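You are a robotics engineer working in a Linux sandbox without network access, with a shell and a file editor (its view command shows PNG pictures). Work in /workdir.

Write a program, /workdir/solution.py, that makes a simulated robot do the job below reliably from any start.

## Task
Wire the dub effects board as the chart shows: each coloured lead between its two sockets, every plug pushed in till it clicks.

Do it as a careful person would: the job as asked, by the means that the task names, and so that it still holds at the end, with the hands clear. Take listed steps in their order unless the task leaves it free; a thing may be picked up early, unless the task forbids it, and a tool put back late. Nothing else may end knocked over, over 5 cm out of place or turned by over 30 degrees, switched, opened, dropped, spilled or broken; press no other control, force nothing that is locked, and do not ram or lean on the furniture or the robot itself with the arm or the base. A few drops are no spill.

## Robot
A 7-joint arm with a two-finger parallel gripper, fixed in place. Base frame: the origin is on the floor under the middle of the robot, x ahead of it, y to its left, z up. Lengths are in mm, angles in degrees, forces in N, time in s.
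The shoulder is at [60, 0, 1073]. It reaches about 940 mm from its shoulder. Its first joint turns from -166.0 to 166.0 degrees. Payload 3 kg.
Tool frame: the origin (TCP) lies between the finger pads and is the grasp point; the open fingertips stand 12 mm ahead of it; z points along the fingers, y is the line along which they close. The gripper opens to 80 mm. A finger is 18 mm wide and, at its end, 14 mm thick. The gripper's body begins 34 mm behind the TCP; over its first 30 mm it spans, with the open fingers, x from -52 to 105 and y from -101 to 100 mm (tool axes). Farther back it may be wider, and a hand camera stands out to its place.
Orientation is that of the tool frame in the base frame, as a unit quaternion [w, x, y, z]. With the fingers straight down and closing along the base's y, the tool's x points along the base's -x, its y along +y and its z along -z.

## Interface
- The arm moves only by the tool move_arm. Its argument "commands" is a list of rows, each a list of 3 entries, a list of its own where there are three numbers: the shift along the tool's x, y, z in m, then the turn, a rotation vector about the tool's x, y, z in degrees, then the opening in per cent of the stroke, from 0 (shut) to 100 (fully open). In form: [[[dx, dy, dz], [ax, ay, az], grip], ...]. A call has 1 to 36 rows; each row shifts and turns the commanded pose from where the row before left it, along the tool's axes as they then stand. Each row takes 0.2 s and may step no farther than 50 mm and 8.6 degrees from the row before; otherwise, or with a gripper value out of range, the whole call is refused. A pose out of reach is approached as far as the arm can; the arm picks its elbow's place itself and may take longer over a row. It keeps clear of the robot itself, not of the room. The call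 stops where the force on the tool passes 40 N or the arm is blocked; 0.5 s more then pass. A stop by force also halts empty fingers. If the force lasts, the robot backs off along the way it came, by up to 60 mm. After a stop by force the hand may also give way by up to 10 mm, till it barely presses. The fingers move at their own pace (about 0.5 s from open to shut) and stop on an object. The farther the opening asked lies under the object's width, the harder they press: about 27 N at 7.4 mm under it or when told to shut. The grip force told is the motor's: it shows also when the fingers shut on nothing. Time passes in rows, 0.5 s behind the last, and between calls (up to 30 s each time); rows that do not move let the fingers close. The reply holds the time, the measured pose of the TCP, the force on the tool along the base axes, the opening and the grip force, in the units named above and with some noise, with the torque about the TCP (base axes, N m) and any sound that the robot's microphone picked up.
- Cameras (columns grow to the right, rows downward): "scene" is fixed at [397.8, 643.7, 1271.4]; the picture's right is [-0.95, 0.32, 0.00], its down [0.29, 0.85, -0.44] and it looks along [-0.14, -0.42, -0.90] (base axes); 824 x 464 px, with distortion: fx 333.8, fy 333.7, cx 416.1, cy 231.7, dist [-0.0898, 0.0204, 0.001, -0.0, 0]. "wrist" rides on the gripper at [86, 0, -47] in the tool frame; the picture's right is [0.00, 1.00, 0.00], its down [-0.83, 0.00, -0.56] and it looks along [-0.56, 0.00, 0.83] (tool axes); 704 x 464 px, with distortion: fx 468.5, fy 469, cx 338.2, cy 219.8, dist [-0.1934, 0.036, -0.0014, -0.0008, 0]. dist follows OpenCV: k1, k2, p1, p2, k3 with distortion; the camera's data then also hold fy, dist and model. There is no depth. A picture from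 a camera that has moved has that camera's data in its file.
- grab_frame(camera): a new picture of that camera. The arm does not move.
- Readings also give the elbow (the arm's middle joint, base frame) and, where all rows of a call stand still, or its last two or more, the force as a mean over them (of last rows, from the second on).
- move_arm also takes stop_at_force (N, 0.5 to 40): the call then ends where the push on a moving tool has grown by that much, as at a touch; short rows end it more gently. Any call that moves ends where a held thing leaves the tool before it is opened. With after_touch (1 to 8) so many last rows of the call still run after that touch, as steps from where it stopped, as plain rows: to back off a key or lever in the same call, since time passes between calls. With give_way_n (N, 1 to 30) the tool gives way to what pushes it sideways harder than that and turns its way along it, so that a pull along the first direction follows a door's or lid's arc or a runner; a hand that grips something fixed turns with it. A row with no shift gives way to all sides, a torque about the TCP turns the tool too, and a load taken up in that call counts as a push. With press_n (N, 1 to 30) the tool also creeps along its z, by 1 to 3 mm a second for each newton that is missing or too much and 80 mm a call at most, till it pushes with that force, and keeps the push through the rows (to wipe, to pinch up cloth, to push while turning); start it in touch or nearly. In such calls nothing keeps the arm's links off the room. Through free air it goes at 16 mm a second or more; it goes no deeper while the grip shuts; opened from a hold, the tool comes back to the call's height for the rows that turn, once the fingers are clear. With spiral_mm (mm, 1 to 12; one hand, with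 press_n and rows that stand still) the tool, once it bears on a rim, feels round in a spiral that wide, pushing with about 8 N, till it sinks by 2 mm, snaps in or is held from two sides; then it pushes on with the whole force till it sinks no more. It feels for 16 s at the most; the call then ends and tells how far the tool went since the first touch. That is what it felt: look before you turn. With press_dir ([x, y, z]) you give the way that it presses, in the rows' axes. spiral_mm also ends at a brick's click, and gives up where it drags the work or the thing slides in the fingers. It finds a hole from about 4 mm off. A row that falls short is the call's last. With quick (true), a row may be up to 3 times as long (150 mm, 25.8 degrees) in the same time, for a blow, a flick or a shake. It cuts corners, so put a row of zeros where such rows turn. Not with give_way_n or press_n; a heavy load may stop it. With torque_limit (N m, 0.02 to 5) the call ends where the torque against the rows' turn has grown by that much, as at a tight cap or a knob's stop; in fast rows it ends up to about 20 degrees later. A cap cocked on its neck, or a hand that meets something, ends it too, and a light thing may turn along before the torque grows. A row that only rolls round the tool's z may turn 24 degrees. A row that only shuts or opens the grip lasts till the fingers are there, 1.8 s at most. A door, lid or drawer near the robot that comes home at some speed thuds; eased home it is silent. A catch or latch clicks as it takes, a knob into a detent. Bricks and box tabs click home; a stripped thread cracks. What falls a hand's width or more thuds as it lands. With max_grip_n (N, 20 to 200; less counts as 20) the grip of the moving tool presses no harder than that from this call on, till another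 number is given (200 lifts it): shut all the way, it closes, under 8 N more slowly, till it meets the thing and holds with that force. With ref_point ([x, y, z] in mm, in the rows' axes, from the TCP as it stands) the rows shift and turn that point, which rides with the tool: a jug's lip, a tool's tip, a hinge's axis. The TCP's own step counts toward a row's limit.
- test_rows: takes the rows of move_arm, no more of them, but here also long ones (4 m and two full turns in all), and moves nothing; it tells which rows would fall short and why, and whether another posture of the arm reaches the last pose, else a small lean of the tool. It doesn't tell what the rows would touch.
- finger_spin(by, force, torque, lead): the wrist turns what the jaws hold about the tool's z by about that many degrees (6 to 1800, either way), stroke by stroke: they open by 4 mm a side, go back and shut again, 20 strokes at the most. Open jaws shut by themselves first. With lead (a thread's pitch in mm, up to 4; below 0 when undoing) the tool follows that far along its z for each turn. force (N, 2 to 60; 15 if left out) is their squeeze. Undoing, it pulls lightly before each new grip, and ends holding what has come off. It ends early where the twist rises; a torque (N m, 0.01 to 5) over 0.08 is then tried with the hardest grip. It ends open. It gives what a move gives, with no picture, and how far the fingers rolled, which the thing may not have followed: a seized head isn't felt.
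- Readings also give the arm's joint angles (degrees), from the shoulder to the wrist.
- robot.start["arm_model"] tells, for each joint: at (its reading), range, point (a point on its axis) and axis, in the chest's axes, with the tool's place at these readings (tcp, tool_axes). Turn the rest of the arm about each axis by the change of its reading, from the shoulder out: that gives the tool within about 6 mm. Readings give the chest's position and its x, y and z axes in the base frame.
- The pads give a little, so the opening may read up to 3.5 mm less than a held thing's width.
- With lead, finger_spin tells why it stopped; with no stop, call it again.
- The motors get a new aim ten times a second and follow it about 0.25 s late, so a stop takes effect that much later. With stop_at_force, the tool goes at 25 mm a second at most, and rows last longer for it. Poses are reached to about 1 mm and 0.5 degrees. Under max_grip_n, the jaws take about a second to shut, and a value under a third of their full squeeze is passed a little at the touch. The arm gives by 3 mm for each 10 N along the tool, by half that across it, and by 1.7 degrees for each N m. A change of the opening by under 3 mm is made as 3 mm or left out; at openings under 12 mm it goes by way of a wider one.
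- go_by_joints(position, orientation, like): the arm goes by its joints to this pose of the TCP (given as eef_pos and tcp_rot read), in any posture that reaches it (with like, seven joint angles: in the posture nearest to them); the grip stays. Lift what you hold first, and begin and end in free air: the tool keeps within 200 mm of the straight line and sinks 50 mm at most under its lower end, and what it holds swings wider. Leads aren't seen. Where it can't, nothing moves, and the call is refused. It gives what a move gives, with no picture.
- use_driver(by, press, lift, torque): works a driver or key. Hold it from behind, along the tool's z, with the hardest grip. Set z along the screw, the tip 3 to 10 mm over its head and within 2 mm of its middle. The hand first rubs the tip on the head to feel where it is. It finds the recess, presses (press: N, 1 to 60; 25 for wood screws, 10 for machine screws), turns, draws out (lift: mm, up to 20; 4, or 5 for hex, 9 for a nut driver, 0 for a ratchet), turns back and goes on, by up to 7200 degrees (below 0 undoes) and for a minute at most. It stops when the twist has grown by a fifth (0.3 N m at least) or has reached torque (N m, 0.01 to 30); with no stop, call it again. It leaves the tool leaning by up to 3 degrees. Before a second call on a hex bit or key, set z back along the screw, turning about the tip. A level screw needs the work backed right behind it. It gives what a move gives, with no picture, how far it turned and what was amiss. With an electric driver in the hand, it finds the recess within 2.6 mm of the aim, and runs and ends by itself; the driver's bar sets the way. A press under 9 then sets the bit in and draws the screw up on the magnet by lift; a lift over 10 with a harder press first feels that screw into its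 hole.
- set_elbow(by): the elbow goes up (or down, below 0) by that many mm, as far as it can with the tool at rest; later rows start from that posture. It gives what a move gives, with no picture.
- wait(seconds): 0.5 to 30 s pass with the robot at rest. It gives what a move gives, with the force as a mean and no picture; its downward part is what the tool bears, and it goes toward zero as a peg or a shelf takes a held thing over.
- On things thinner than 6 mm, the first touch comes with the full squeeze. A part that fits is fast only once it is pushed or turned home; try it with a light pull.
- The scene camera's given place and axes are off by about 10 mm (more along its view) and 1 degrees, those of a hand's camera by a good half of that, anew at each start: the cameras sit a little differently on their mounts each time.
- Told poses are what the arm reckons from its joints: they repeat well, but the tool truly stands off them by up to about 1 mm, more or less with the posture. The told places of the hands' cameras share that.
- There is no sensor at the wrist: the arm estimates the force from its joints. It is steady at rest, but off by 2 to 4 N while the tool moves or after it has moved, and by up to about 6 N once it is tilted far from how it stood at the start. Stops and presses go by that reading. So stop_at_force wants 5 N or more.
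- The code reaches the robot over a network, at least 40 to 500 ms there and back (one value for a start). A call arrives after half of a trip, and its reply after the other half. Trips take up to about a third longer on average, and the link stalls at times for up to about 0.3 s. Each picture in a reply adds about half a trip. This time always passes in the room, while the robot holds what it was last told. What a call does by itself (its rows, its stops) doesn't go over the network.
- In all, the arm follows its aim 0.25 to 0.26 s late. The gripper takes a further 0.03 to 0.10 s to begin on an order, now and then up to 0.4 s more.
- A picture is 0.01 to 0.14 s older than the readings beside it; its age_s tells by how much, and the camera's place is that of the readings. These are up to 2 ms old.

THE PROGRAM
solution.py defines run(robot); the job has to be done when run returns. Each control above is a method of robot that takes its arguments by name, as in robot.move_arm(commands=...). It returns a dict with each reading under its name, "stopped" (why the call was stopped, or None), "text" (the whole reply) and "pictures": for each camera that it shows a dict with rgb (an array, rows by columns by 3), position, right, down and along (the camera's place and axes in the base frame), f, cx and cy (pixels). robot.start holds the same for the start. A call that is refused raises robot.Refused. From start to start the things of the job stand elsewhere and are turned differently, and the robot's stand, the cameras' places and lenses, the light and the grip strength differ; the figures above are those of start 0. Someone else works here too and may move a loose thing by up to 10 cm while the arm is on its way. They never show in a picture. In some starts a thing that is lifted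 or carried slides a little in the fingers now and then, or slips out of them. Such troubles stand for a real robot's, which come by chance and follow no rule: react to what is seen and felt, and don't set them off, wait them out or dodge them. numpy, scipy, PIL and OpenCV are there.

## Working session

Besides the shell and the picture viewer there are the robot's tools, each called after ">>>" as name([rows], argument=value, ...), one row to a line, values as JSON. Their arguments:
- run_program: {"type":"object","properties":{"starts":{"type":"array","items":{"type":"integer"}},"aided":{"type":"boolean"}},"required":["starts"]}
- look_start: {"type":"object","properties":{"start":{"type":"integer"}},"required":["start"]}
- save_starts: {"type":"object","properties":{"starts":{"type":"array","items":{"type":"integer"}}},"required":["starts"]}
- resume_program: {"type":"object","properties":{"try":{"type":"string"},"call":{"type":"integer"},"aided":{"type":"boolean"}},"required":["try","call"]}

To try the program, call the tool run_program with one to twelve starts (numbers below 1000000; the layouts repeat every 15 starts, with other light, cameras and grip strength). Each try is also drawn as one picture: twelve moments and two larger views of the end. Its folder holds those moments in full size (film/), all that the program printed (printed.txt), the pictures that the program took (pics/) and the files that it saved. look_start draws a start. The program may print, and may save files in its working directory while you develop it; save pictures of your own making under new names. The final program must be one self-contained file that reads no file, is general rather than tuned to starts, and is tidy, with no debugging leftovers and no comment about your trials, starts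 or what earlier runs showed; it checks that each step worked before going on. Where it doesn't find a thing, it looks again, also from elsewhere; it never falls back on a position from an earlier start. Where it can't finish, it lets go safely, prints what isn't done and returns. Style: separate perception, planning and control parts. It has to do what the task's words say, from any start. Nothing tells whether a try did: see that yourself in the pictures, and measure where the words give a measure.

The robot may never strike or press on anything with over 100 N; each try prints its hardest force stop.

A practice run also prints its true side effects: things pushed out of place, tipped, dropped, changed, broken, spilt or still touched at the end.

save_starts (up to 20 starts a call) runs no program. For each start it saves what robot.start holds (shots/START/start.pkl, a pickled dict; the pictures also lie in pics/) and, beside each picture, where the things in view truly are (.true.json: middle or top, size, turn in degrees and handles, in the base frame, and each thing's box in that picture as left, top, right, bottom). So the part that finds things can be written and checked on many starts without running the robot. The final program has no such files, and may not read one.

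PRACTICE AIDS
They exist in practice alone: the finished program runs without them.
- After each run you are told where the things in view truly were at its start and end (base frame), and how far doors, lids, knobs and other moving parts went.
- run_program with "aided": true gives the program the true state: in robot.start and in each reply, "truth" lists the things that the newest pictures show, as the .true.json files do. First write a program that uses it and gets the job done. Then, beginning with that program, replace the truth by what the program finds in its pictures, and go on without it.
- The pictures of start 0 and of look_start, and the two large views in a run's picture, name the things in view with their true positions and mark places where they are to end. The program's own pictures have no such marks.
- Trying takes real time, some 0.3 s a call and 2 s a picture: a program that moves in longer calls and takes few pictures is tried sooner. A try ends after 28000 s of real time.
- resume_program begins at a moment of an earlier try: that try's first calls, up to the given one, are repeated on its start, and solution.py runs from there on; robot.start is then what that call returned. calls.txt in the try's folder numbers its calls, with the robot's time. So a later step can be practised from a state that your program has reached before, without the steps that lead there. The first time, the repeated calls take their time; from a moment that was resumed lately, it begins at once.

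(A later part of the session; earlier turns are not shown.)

>>> run_program(starts=[100,101,102,103,104,105,106,107,108,109,110,111], aided=false)

```text
start 100: the program ran to its end; ended at 963 s after 534 calls; force stops 0; side effects: none; picture: runs/021_start100/film.png
truly, at the start (base frame, mm): green patch lead middle [172.0, 778.0, 733.0]; green plug middle [62.0, 737.0, 737.0], turned -60.0 degrees; green plug middle [82.0, 703.0, 737.0], turned -59.0 degrees; white patch lead middle [310.0, 739.0, 736.0]; white plug middle [192.0, 744.0, 737.0], turned -83.0 degrees; white plug middle [199.0, 702.0, 737.0], turned -82.0 degrees; red patch lead middle [313.0, 767.0, 739.0]; red plug middle [246.0, 678.0, 737.0], turned 139.0 degrees; red plug middle [276.0, 657.0, 737.0], turned 164.0 degrees; blue patch lead middle [748.0, 383.0, 733.0]; blue plug middle [643.0, 331.0, 737.0], turned -54.0 degrees; blue plug middle [666.0, 299.0, 737.0], turned -54.0 degrees; yellow patch lead middle [707.0, 251.0, 733.0]; yellow plug middle [618.0, 175.0, 737.0], turned -40.0 degrees; yellow plug middle [649.0, 149.0, 737.0], turned -40.0 degrees
truly, at the end (base frame, mm): green patch lead middle [431.0, 506.0, 838.0]; green plug middle [486.0, 422.0, 779.0], turned 3.0 degrees; green plug middle [457.0, 564.0, 779.0], turned 61.0 degrees; white patch lead middle [579.0, 389.0, 835.0]; white plug middle [576.0, 445.0, 779.0], turned 58.0 degrees; white plug middle [551.0, 357.0, 779.0], turned 1.0 degrees; red patch lead middle [412.0, 569.0, 820.0]; red plug middle [393.0, 515.0, 779.0], turned -29.0 degrees; red plug middle [356.0, 552.0, 779.0], turned -120.0 degrees; blue patch lead middle [574.0, 427.0, 799.0]; blue plug middle [536.0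, 485.0, 779.0], turned 179.0 degrees; blue plug middle [523.0, 385.0, 779.0], turned -120.0 degrees; yellow patch lead middle [430.0, 548.0, 878.0]; yellow plug middle [417.0, 604.0, 779.0], turned 59.0 degrees; yellow plug middle [421.0, 487.0, 779.0], turned 151.0 degrees
white lead: the fingers don't hold just a plug's barrel; going on from there
All five leads are wired.

start 101: the program ran to its end; ended at 870 s after 526 calls; force stops 0; side effects: none; picture: runs/021_start101/film.png
truly, at the start (base frame, mm): green patch lead middle [78.0, 729.0, 733.0]; green plug middle [31.0, 622.0, 737.0], turned -14.0 degrees; green plug middle [70.0, 612.0, 737.0], turned -14.0 degrees; white patch lead middle [200.0, 641.0, 733.0]; white plug middle [103.0, 574.0, 737.0], turned -46.0 degrees; white plug middle [131.0, 546.0, 737.0], turned -46.0 degrees; red patch lead middle [337.0, 616.0, 733.0]; red plug middle [259.0, 577.0, 737.0], turned -81.0 degrees; red plug middle [263.0, 537.0, 737.0], turned -79.0 degrees; blue patch lead middle [624.0, 253.0, 733.0]; blue plug middle [534.0, 178.0, 737.0], turned -40.0 degrees; blue plug middle [564.0, 152.0, 737.0], turned -41.0 degrees; yellow patch lead middle [652.0, 149.0, 733.0]; yellow plug middle [597.0, 45.0, 737.0], turned -18.0 degrees; yellow plug middle [635.0, 33.0, 737.0], turned -18.0 degrees
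truly, at the end (base frame, mm): green patch lead middle [463.0, 395.0, 855.0]; green plug middle [422.0, 458.0, 779.0], turned 61.0 degrees; green plug middle [451.0, 316.0, 779.0], turned 150.0 degrees; white patch lead middle [575.0, 286.0, 815.0]; white plug middle [540.0, 339.0, 779.0], turned 121.0 degrees; white plug middle [516.0, 250.0, 779.0], turned -118.0 degrees; red patch lead middle [304.0, 389.0, 827.0]; red plug middle [321.0, 446.0, 779.0], turned 61.0 degrees; red plug middle [358.0, 409.0, 779.0], turned 89.0 degrees; blue patch lead middle [535.0, 316.0, 799.0]; blue plug middle [500.0, 379.0, 779.0], turned 179.0 degrees; blue plug middle [488.0, 279.0, 779.0], turned -120.0 degrees; yellow patch lead middle [336.0, 454.0, 861.0]; yellow plug middle [386.0, 381.0, 779.0], turned 1.0 degrees; yellow plug middle [382.0, 498.0, 779.0], turned 59.0 degrees; patch chart middle [578.0, 662.0, 863.0], turned -26.0 degrees
All five leads are wired.

start 102: the program ran to its end; ended at 910 s after 547 calls; force stops 0; side effects: none; picture: runs/021_start102/film.png
truly, at the start (base frame, mm): green patch lead middle [214.0, 741.0, 733.0]; green plug middle [111.0, 684.0, 737.0], turned -51.0 degrees; green plug middle [136.0, 653.0, 737.0], turned -51.0 degrees; white patch lead middle [299.0, 740.0, 733.0]; white plug middle [207.0, 667.0, 737.0], turned -42.0 degrees; white plug middle [237.0, 640.0, 737.0], turned -42.0 degrees; red patch lead middle [327.0, 606.0, 733.0]; red plug middle [222.0, 555.0, 737.0], turned -54.0 degrees; red plug middle [245.0, 523.0, 737.0], turned -54.0 degrees; blue patch lead middle [750.0, 291.0, 733.0]; blue plug middle [636.0, 265.0, 737.0], turned -67.0 degrees; blue plug middle [651.0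, 228.0, 737.0], turned -67.0 degrees; yellow patch lead middle [840.0, 214.0, 733.0]; yellow plug middle [724.0, 194.0, 737.0], turned -71.0 degrees; yellow plug middle [737.0, 157.0, 737.0], turned -71.0 degrees
truly, at the end (base frame, mm): green patch lead middle [489.0, 477.0, 863.0]; green plug middle [522.0, 386.0, 779.0], turned -12.0 degrees; green plug middle [492.0, 529.0, 779.0], turned 44.0 degrees; white patch lead middle [645.0, 360.0, 817.0]; white plug middle [611.0, 410.0, 779.0], turned 148.0 degrees; white plug middle [587.0, 321.0, 779.0], turned -148.0 degrees; red patch lead middle [434.0, 537.0, 815.0]; red plug middle [392.0, 516.0, 779.0], turned 60.0 degrees; red plug middle [429.0, 479.0, 779.0], turned 178.0 degrees; blue patch lead middle [616.0, 390.0, 814.0]; blue plug middle [559.0, 349.0, 779.0], turned -119.0 degrees; blue plug middle [571.0, 450.0, 779.0], turned -91.0 degrees; yellow patch lead middle [404.0, 524.0, 854.0]; yellow plug middle [457.0, 451.0, 779.0], turned 0.0 degrees; yellow plug middle [453.0, 569.0, 779.0], turned 58.0 degrees; patch chart middle [749.0, 620.0, 863.0], turned -55.0 degrees
white lead: the plug sits badly in the fingers; going on from there
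All five leads are wired.

start 103: the program ran to its end; ended at 1026 s after 567 calls; force stops 0; side effects: none; picture: runs/021_start103/film.png
truly, at the start (base frame, mm): green patch lead middle [89.0, 712.0, 733.0]; green plug middle [17.0, 620.0, 737.0], turned -28.0 degrees; green plug middle [52.0, 601.0, 737.0], turned -28.0 degrees; white patch lead middle [200.0, 636.0, 733.0]; white plug middle [108.0, 562.0, 737.0], turned -41.0 degrees; white plug middle [138.0, 536.0, 737.0], turned -41.0 degrees; red patch lead middle [256.0, 550.0, 733.0]; red plug middle [168.0, 474.0, 737.0], turned -40.0 degrees; red plug middle [198.0, 448.0, 737.0], turned -40.0 degrees; blue patch lead middle [610.0, 255.0, 733.0]; blue plug middle [528.0, 169.0, 737.0], turned -27.0 degrees; blue plug middle [564.0, 151.0, 737.0], turned -27.0 degrees; yellow patch lead middle [743.0, 177.0, 733.0]; yellow plug middle [631.0, 141.0, 737.0], turned -62.0 degrees; yellow plug middle [650.0, 105.0, 737.0], turned -62.0 degrees; patch chart middle [588.0, 619.0, 863.0], turned -43.0 degrees
truly, at the end (base frame, mm): green patch lead middle [410.0, 380.0, 815.0]; green plug middle [451.0, 315.0, 779.0], turned 2.0 degrees; green plug middle [421.0, 458.0, 779.0], turned 62.0 degrees; white patch lead middle [574.0, 277.0, 813.0]; white plug middle [540.0, 339.0, 779.0], turned 91.0 degrees; white plug middle [516.0, 250.0, 779.0], turned -119.0 degrees; red patch lead middle [361.0, 472.0, 817.0]; red plug middle [321.0, 445.0, 779.0], turned 60.0 degrees; red plug middle [358.0, 409.0, 779.0], turned 180.0 degrees; blue patch lead middle [532.0, 321.0, 796.0]; blue plug middle [500.0, 379.0, 779.0], turned -180.0 degrees; blue plug middle [488.0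, 279.0, 779.0], turned -148.0 degrees; yellow patch lead middle [326.0, 459.0, 837.0]; yellow plug middle [386.0, 381.0, 779.0], turned -2.0 degrees; yellow plug middle [382.0, 498.0, 779.0], turned 59.0 degrees; patch chart middle [588.0, 619.0, 863.0], turned -43.0 degrees
blue lead: the fingers don't hold just a plug's barrel; going on from there
All five leads are wired.

start 104: the program ran to its end; ended at 1266 s after 661 calls; force stops 0; side effects: none; picture: runs/021_start104/film.png
truly, at the start (base frame, mm): green patch lead middle [246.0, 705.0, 733.0]; green plug middle [173.0, 612.0, 737.0], turned -28.0 degrees; green plug middle [208.0, 593.0, 737.0], turned -28.0 degrees; white patch lead middle [331.0, 604.0, 733.0]; white plug middle [232.0, 541.0, 737.0], turned -47.0 degrees; white plug middle [259.0, 511.0, 737.0], turned -47.0 degrees; red patch lead middle [421.0, 598.0, 733.0]; red plug middle [328.0, 526.0, 737.0], turned -42.0 degrees; red plug middle [358.0, 499.0, 737.0], turned -42.0 degrees; blue patch lead middle [696.0, 204.0, 733.0]; blue plug middle [604.0, 128.0, 737.0], turned -36.0 degrees; blue plug middle [636.0, 106.0, 737.0], turned -35.0 degrees; yellow patch lead middle [766.0, 111.0, 733.0]; yellow plug middle [700.0, 13.0, 737.0], turned -24.0 degrees; yellow plug middle [737.0, -3.0, 737.0], turned -24.0 degrees
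truly, at the end (base frame, mm): green patch lead middle [524.0, 325.0, 811.0]; green plug middle [528.0, 423.0, 779.0], turned 34.0 degrees; green plug middle [557.0, 280.0, 779.0], turned 29.0 degrees; white patch lead middle [685.0, 251.0, 822.0]; white plug middle [622.0, 215.0, 779.0], turned -147.0 degrees; white plug middle [646.0, 304.0, 779.0], turned -32.0 degrees; red patch lead middle [478.0, 426.0, 815.0]; red plug middle [464.0, 373.0, 779.0], turned -29.0 degrees; red plug middle [427.0, 410.0, 779.0], turned 29.0 degrees; blue patch lead middle [637.0, 287.0, 800.0]; blue plug middle [607.0, 344.0, 779.0], turned -179.0 degrees; blue plug middle [594.0, 243.0, 779.0], turned -150.0 degrees; yellow patch lead middle [442.0, 417.0, 858.0]; yellow plug middle [492.0, 345.0, 779.0], turned 1.0 degrees; yellow plug middle [488.0, 463.0, 779.0], turned 60.0 degrees; patch chart middle [762.0, 549.0, 863.0], turned -54.0 degrees
blue lead: the plug sits badly in the fingers; going on from there
white lead: the plug sits badly in the fingers; going on from there
All five leads are wired.

start 105: the program ran to its end; ended at 1116 s after 565 calls; force stops 0; side effects: none; picture: runs/021_start105/film.png
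truly, at the start (base frame, mm): green patch lead middle [153.0, 749.0, 733.0]; green plug middle [38.0, 724.0, 737.0], turned -68.0 degrees; green plug middle [53.0, 687.0, 737.0], turned -68.0 degrees; white patch lead middle [246.0, 746.0, 733.0]; white plug middle [143.0, 688.0, 737.0], turned -51.0 degrees; white plug middle [168.0, 657.0, 737.0], turned -51.0 degrees; red patch lead middle [309.0, 645.0, 733.0]; red plug middle [207.0, 616.0, 737.0], turned -80.0 degrees; red plug middle [213.0, 577.0, 737.0], turned -80.0 degrees; blue patch lead middle [596.0, 309.0, 733.0]; blue plug middle [508.0, 231.0, 737.0], turned -37.0 degrees; blue plug middle [539.0, 206.0, 737.0], turned -38.0 degrees; yellow patch lead middle [659.0, 202.0, 733.0]; yellow plug middle [558.0, 143.0, 737.0], turned -50.0 degrees; yellow plug middle [583.0, 112.0, 737.0], turned -50.0 degrees
truly, at the end (base frame, mm): green patch lead middle [465.0, 464.0, 852.0]; green plug middle [421.0, 529.0, 780.0], turned 46.0 degrees; green plug middle [451.0, 386.0, 779.0], turned 150.0 degrees; white patch lead middle [576.0, 353.0, 820.0]; white plug middle [540.0, 410.0, 779.0], turned 91.0 degrees; white plug middle [516.0, 321.0, 779.0], turned -119.0 degrees; red patch lead middle [296.0, 478.0, 807.0]; red plug middle [321.0, 516.0, 779.0], turned 62.0 degrees; red plug middle [358.0, 480.0, 779.0], turned 89.0 degrees; blue patch lead middle [534.0, 392.0, 799.0]; blue plug middle [500.0, 450.0, 779.0], turned -180.0 degrees; blue plug middle [488.0, 349.0, 779.0], turned -119.0 degrees; yellow patch lead middle [336.0, 523.0, 859.0]; yellow plug middle [386.0, 451.0, 779.0], turned 0.0 degrees; yellow plug middle [382.0, 569.0, 779.0], turned 59.0 degrees
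All five leads are wired.

start 106: the program ran to its end; ended at 941 s after 560 calls; force stops 1, the hardest at 40 N; side effects: none; picture: runs/021_start106/film.png
truly, at the start (base frame, mm): green patch lead middle [182.0, 783.0, 733.0]; green plug middle [134.0, 676.0, 737.0], turned -14.0 degrees; green plug middle [173.0, 666.0, 737.0], turned -14.0 degrees; white patch lead middle [307.0, 697.0, 733.0]; white plug middle [229.0, 610.0, 737.0], turned -32.0 degrees; white plug middle [262.0, 589.0, 737.0], turned -32.0 degrees; red patch lead middle [315.0, 562.0, 733.0]; red plug middle [219.0, 495.0, 737.0], turned -45.0 degrees; red plug middle [247.0, 467.0, 737.0], turned -45.0 degrees; blue patch lead middle [698.0, 254.0, 733.0]; blue plug middle [597.0, 195.0, 737.0], turned -50.0 degrees; blue plug middle [622.0, 164.0, 737.0], turned -50.0 degrees; yellow patch lead middle [830.0, 135.0, 733.0]; yellow plug middle [715.0, 111.0, 737.0], turned -68.0 degrees; yellow plug middle [730.0, 74.0, 737.0], turned -68.0 degrees
truly, at the end (base frame, mm): green patch lead middle [419.0, 360.0, 822.0]; green plug middle [486.0, 280.0, 779.0], turned 2.0 degrees; green plug middle [457.0, 423.0, 779.0], turned 60.0 degrees; white patch lead middle [620.0, 252.0, 829.0]; white plug middle [576.0, 304.0, 779.0], turned 88.0 degrees; white plug middle [551.0, 215.0, 779.0], turned -120.0 degrees; red patch lead middle [404.0, 423.0, 811.0]; red plug middle [356.0, 410.0, 779.0], turned 61.0 degrees; red plug middle [393.0, 373.0, 779.0], turned -180.0 degrees; blue patch lead middle [572.0, 286.0, 802.0]; blue plug middle [536.0, 344.0, 779.0], turned 179.0 degrees; blue plug middle [523.0, 243.0, 779.0], turned -121.0 degrees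; yellow patch lead middle [373.0, 422.0, 861.0]; yellow plug middle [421.0, 345.0, 779.0], turned 2.0 degrees; yellow plug middle [417.0, 463.0, 779.0], turned 27.0 degrees; patch chart middle [665.0, 554.0, 863.0], turned -41.0 degrees
All five leads are wired.

start 107: the program ran to its end; ended at 1002 s after 533 calls; force stops 0; side effects: none; picture: runs/021_start107/film.png
truly, at the start (base frame, mm): green patch lead middle [262.0, 743.0, 733.0]; green plug middle [145.0, 736.0, 737.0], turned -77.0 degrees; green plug middle [154.0, 697.0, 737.0], turned -77.0 degrees; white patch lead middle [262.0, 575.0, 736.0]; white plug middle [148.0, 547.0, 737.0], turned -67.0 degrees; white plug middle [162.0, 515.0, 737.0], turned -67.0 degrees; red patch lead middle [316.0, 542.0, 736.0]; red plug middle [238.0, 481.0, 737.0], turned -63.0 degrees; red plug middle [257.0, 443.0, 737.0], turned -61.0 degrees; blue patch lead middle [665.0, 144.0, 733.0]; blue plug middle [551.0, 117.0, 737.0], turned -67.0 degrees; blue plug middle [567.0, 80.0, 737.0], turned -67.0 degrees; yellow patch lead middle [813.0, 192.0, 733.0]; yellow plug middle [721.0, 119.0, 737.0], turned -42.0 degrees; yellow plug middle [751.0, 92.0, 737.0], turned -42.0 degrees
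truly, at the end (base frame, mm): green patch lead middle [445.0, 365.0, 860.0]; green plug middle [487.0, 280.0, 779.0], turned 1.0 degrees; green plug middle [457.0, 423.0, 779.0], turned 61.0 degrees; white patch lead middle [618.0, 243.0, 829.0]; white plug middle [576.0, 304.0, 779.0], turned 149.0 degrees; white plug middle [552.0, 215.0, 779.0], turned 62.0 degrees; red patch lead middle [343.0, 359.0, 808.0]; red plug middle [356.0, 410.0, 779.0], turned 60.0 degrees; red plug middle [393.0, 373.0, 779.0], turned 59.0 degrees; blue patch lead middle [573.0, 286.0, 802.0]; blue plug middle [536.0, 344.0, 779.0], turned 180.0 degrees; blue plug middle [523.0, 243.0, 779.0], turned -120.0 degrees; yellow patch lead middle [373.0, 420.0, 862.0]; yellow plug middle [421.0, 345.0, 779.0], turned 0.0 degrees; yellow plug middle [417.0, 463.0, 779.0], turned 28.0 degrees
red lead: the plug sits badly in the fingers; going on from there
All five leads are wired.

start 108: the program ran to its end; ended at 1944 s after 1009 calls; force stops 1, the hardest at 53 N; side effects: none; picture: runs/021_start108/film.png
truly, at the start (base frame, mm): green patch lead middle [121.0, 745.0, 733.0]; green plug middle [64.0, 643.0, 737.0], turned -19.0 degrees; green plug middle [102.0, 630.0, 737.0], turned -19.0 degrees; white patch lead middle [242.0, 632.0, 733.0]; white plug middle [146.0, 565.0, 737.0], turned -45.0 degrees; white plug middle [174.0, 537.0, 737.0], turned -45.0 degrees; red patch lead middle [375.0, 609.0, 733.0]; red plug middle [276.0, 546.0, 737.0], turned -47.0 degrees; red plug middle [303.0, 516.0, 737.0], turned -47.0 degrees; blue patch lead middle [716.0, 232.0, 733.0]; blue plug middle [619.0, 165.0, 737.0], turned -45.0 degrees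; blue plug middle [647.0, 137.0, 737.0], turned -45.0 degrees; yellow patch lead middle [746.0, 49.0, 733.0]; yellow plug middle [629.0, 36.0, 737.0], turned -74.0 degrees; yellow plug middle [640.0, -2.0, 737.0], turned -74.0 degrees
truly, at the end (base frame, mm): green patch lead middle [417.0, 364.0, 826.0]; green plug middle [486.0, 280.0, 779.0], turned 32.0 degrees; green plug middle [457.0, 423.0, 779.0], turned 32.0 degrees; white patch lead middle [609.0, 252.0, 809.0]; white plug middle [576.0, 304.0, 779.0], turned 119.0 degrees; white plug middle [551.0, 215.0, 779.0], turned -149.0 degrees; red patch lead middle [375.0, 425.0, 834.0]; red plug middle [402.0, 475.0, 778.0], turned -175.0 degrees; red plug middle [356.0, 410.0, 779.0], turned 179.0 degrees; blue patch lead middle [574.0, 282.0, 803.0]; blue plug middle [536.0, 344.0, 779.0], turned 89.0 degrees; blue plug middle [524.0, 243.0, 779.0], turned -149.0 degrees; yellow patch lead middle [384.0, 388.0, 809.0]; yellow plug middle [417.0, 462.0, 779.0], turned 33.0 degrees; yellow plug middle [421.0, 345.0, 779.0], turned 60.0 degrees
red lead: the plug sits badly in the fingers; going on from there
red lead: the plug sits badly in the fingers; going on from there
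red lead: the plug isn't where it was seen; going on from there
red lead: something is in the fingers' way; going on from there
red lead: something is in the fingers' way; going on from there
red lead: something is in the fingers' way; going on from there
red lead: something is in the fingers' way; going on from there
red lead: something is in the fingers' way; going on from there
red lead: something is in the fingers' way; going on from there
red lead: the fingers don't hold just a plug's barrel; going on from there
red lead: the plug doesn't stay upright; going on from there
red lead: the plug isn't where it was seen; going on from there
red lead: the plug isn't where it was seen; going on from there
red lead: something is in the fingers' way; going on from there
red lead: the plug isn't where it was seen; going on from there
red lead: something is in the fingers' way; going on from there
red lead: something is in the fingers' way; going on from there
red lead: the plug's way was blocked; going on from there
red lead: the plug isn't where it was seen; going on from there
red lead: the plug isn't where it was seen; going on from there
Not done: the red lead

start 109: the program ran to its end; ended at 1296 s after 751 calls; force stops 0; side effects: none; picture: runs/021_start109/film.png
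truly, at the start (base frame, mm): green patch lead middle [231.0, 803.0, 733.0]; green plug middle [116.0, 781.0, 737.0], turned -69.0 degrees; green plug middle [130.0, 744.0, 737.0], turned -69.0 degrees; white patch lead middle [202.0, 690.0, 733.0]; white plug middle [94.0, 646.0, 737.0], turned -58.0 degrees; white plug middle [115.0, 612.0, 737.0], turned -58.0 degrees; red patch lead middle [310.0, 653.0, 733.0]; red plug middle [208.0, 595.0, 737.0], turned -51.0 degrees; red plug middle [233.0, 564.0, 737.0], turned -52.0 degrees; blue patch lead middle [656.0, 334.0, 733.0]; blue plug middle [566.0, 258.0, 737.0], turned -40.0 degrees; blue plug middle [596.0, 232.0, 737.0], turned -40.0 degrees; yellow patch lead middle [733.0, 254.0, 733.0]; yellow plug middle [642.0, 180.0, 737.0], turned -41.0 degrees; yellow plug middle [672.0, 154.0, 737.0], turned -41.0 degrees; patch chart middle [696.0, 617.0, 863.0], turned -47.0 degrees
truly, at the end (base frame, mm): green patch lead middle [389.0, 472.0, 822.0]; green plug middle [451.0, 386.0, 779.0], turned -88.0 degrees; green plug middle [421.0, 529.0, 779.0], turned 29.0 degrees; white patch lead middle [576.0, 354.0, 819.0]; white plug middle [540.0, 410.0, 779.0], turned 90.0 degrees; white plug middle [516.0, 321.0, 779.0], turned -150.0 degrees; red patch lead middle [371.0, 530.0, 812.0]; red plug middle [321.0, 516.0, 779.0], turned 29.0 degrees; red plug middle [358.0, 479.0, 779.0], turned 180.0 degrees; blue patch lead middle [543.0, 394.0, 815.0]; blue plug middle [488.0, 349.0, 779.0], turned -149.0 degrees; blue plug middle [500.0, 450.0, 779.0], turned -92.0 degrees; yellow patch lead middle [395.0, 513.0, 878.0]; yellow plug middle [382.0, 568.0, 779.0], turned 58.0 degrees; yellow plug middle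 [386.0, 451.0, 779.0], turned 151.0 degrees; patch chart middle [696.0, 617.0, 863.0], turned -47.0 degrees
All five leads are wired.

start 110: the program ran to its end; ended at 1293 s after 789 calls; force stops 1, the hardest at 49 N; side effects: none; picture: runs/021_start110/film.png
truly, at the start (base frame, mm): green patch lead middle [250.0, 745.0, 733.0]; green plug middle [134.0, 725.0, 737.0], turned -70.0 degrees; green plug middle [148.0, 688.0, 737.0], turned -70.0 degrees; white patch lead middle [191.0, 599.0, 733.0]; white plug middle [94.0, 533.0, 737.0], turned -46.0 degrees; white plug middle [121.0, 504.0, 737.0], turned -46.0 degrees; red patch lead middle [306.0, 509.0, 733.0]; red plug middle [202.0, 457.0, 737.0], turned -56.0 degrees; red plug middle [225.0, 424.0, 737.0], turned -56.0 degrees; blue patch lead middle [637.0, 169.0, 733.0]; blue plug middle [530.0, 121.0, 737.0], turned -56.0 degrees; blue plug middle [553.0, 88.0, 737.0], turned -56.0 degrees; yellow patch lead middle [717.0, 137.0, 733.0]; yellow plug middle [661.0, 34.0, 737.0], turned -18.0 degrees; yellow plug middle [699.0, 21.0, 737.0], turned -18.0 degrees
truly, at the end (base frame, mm): green patch lead middle [458.0, 381.0, 857.0]; green plug middle [457.0, 423.0, 779.0], turned 6.0 degrees; red patch lead middle [330.0, 375.0, 809.0]; red plug middle [356.0, 410.0, 779.0], turned 39.0 degrees; red plug middle [393.0, 373.0, 780.0], turned 115.0 degrees; yellow patch lead middle [363.0, 417.0, 823.0]; yellow plug middle [417.0, 462.0, 779.0], turned 30.0 degrees; patch chart middle [672.0, 611.0, 863.0], turned -46.0 degrees
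green lead: the plug's way was blocked; going on from there
All five leads are wired.

start 111: the program ran to its end; ended at 1070 s after 548 calls; force stops 0; side effects: none; picture: runs/021_start111/film.png
truly, at the start (base frame, mm): green patch lead middle [178.0, 743.0, 733.0]; green plug middle [84.0, 674.0, 737.0], turned -44.0 degrees; green plug middle [112.0, 646.0, 737.0], turned -44.0 degrees; white patch lead middle [226.0, 537.0, 733.0]; white plug middle [113.0, 515.0, 737.0], turned -65.0 degrees; white plug middle [126.0, 473.0, 737.0], turned -70.0 degrees; red patch lead middle [289.0, 533.0, 736.0]; red plug middle [206.0, 451.0, 737.0], turned -39.0 degrees; red plug middle [231.0, 432.0, 737.0], turned -39.0 degrees; blue patch lead middle [666.0, 252.0, 733.0]; blue plug middle [593.0, 158.0, 737.0], turned -15.0 degrees; blue plug middle [632.0, 148.0, 737.0], turned -15.0 degrees; yellow patch lead middle [641.0, 78.0, 733.0]; yellow plug middle [597.0, -32.0, 737.0], turned -9.0 degrees; yellow plug middle [636.0, -38.0, 737.0], turned -9.0 degrees; patch chart middle [629.0, 587.0, 863.0], turned -30.0 degrees
truly, at the end (base frame, mm): green patch lead middle [408.0, 331.0, 862.0]; green plug middle [451.0, 245.0, 779.0], turned 2.0 degrees; green plug middle [422.0, 388.0, 779.0], turned 61.0 degrees; white patch lead middle [580.0, 215.0, 823.0]; white plug middle [540.0, 269.0, 779.0], turned 121.0 degrees; white plug middle [516.0, 180.0, 779.0], turned -119.0 degrees; red patch lead middle [351.0, 411.0, 813.0]; red plug middle [358.0, 338.0, 779.0], turned 1.0 degrees; red plug middle [321.0, 375.0, 779.0], turned -29.0 degrees; blue patch lead middle [534.0, 243.0, 804.0]; blue plug middle [500.0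, 308.0, 779.0], turned 150.0 degrees; blue plug middle [488.0, 208.0, 779.0], turned -150.0 degrees; yellow patch lead middle [345.0, 386.0, 870.0]; yellow plug middle [386.0, 310.0, 779.0], turned 1.0 degrees; yellow plug middle [382.0, 427.0, 779.0], turned 29.0 degrees
red lead: the plug sits badly in the fingers; going on from there
All five leads are wired.
```

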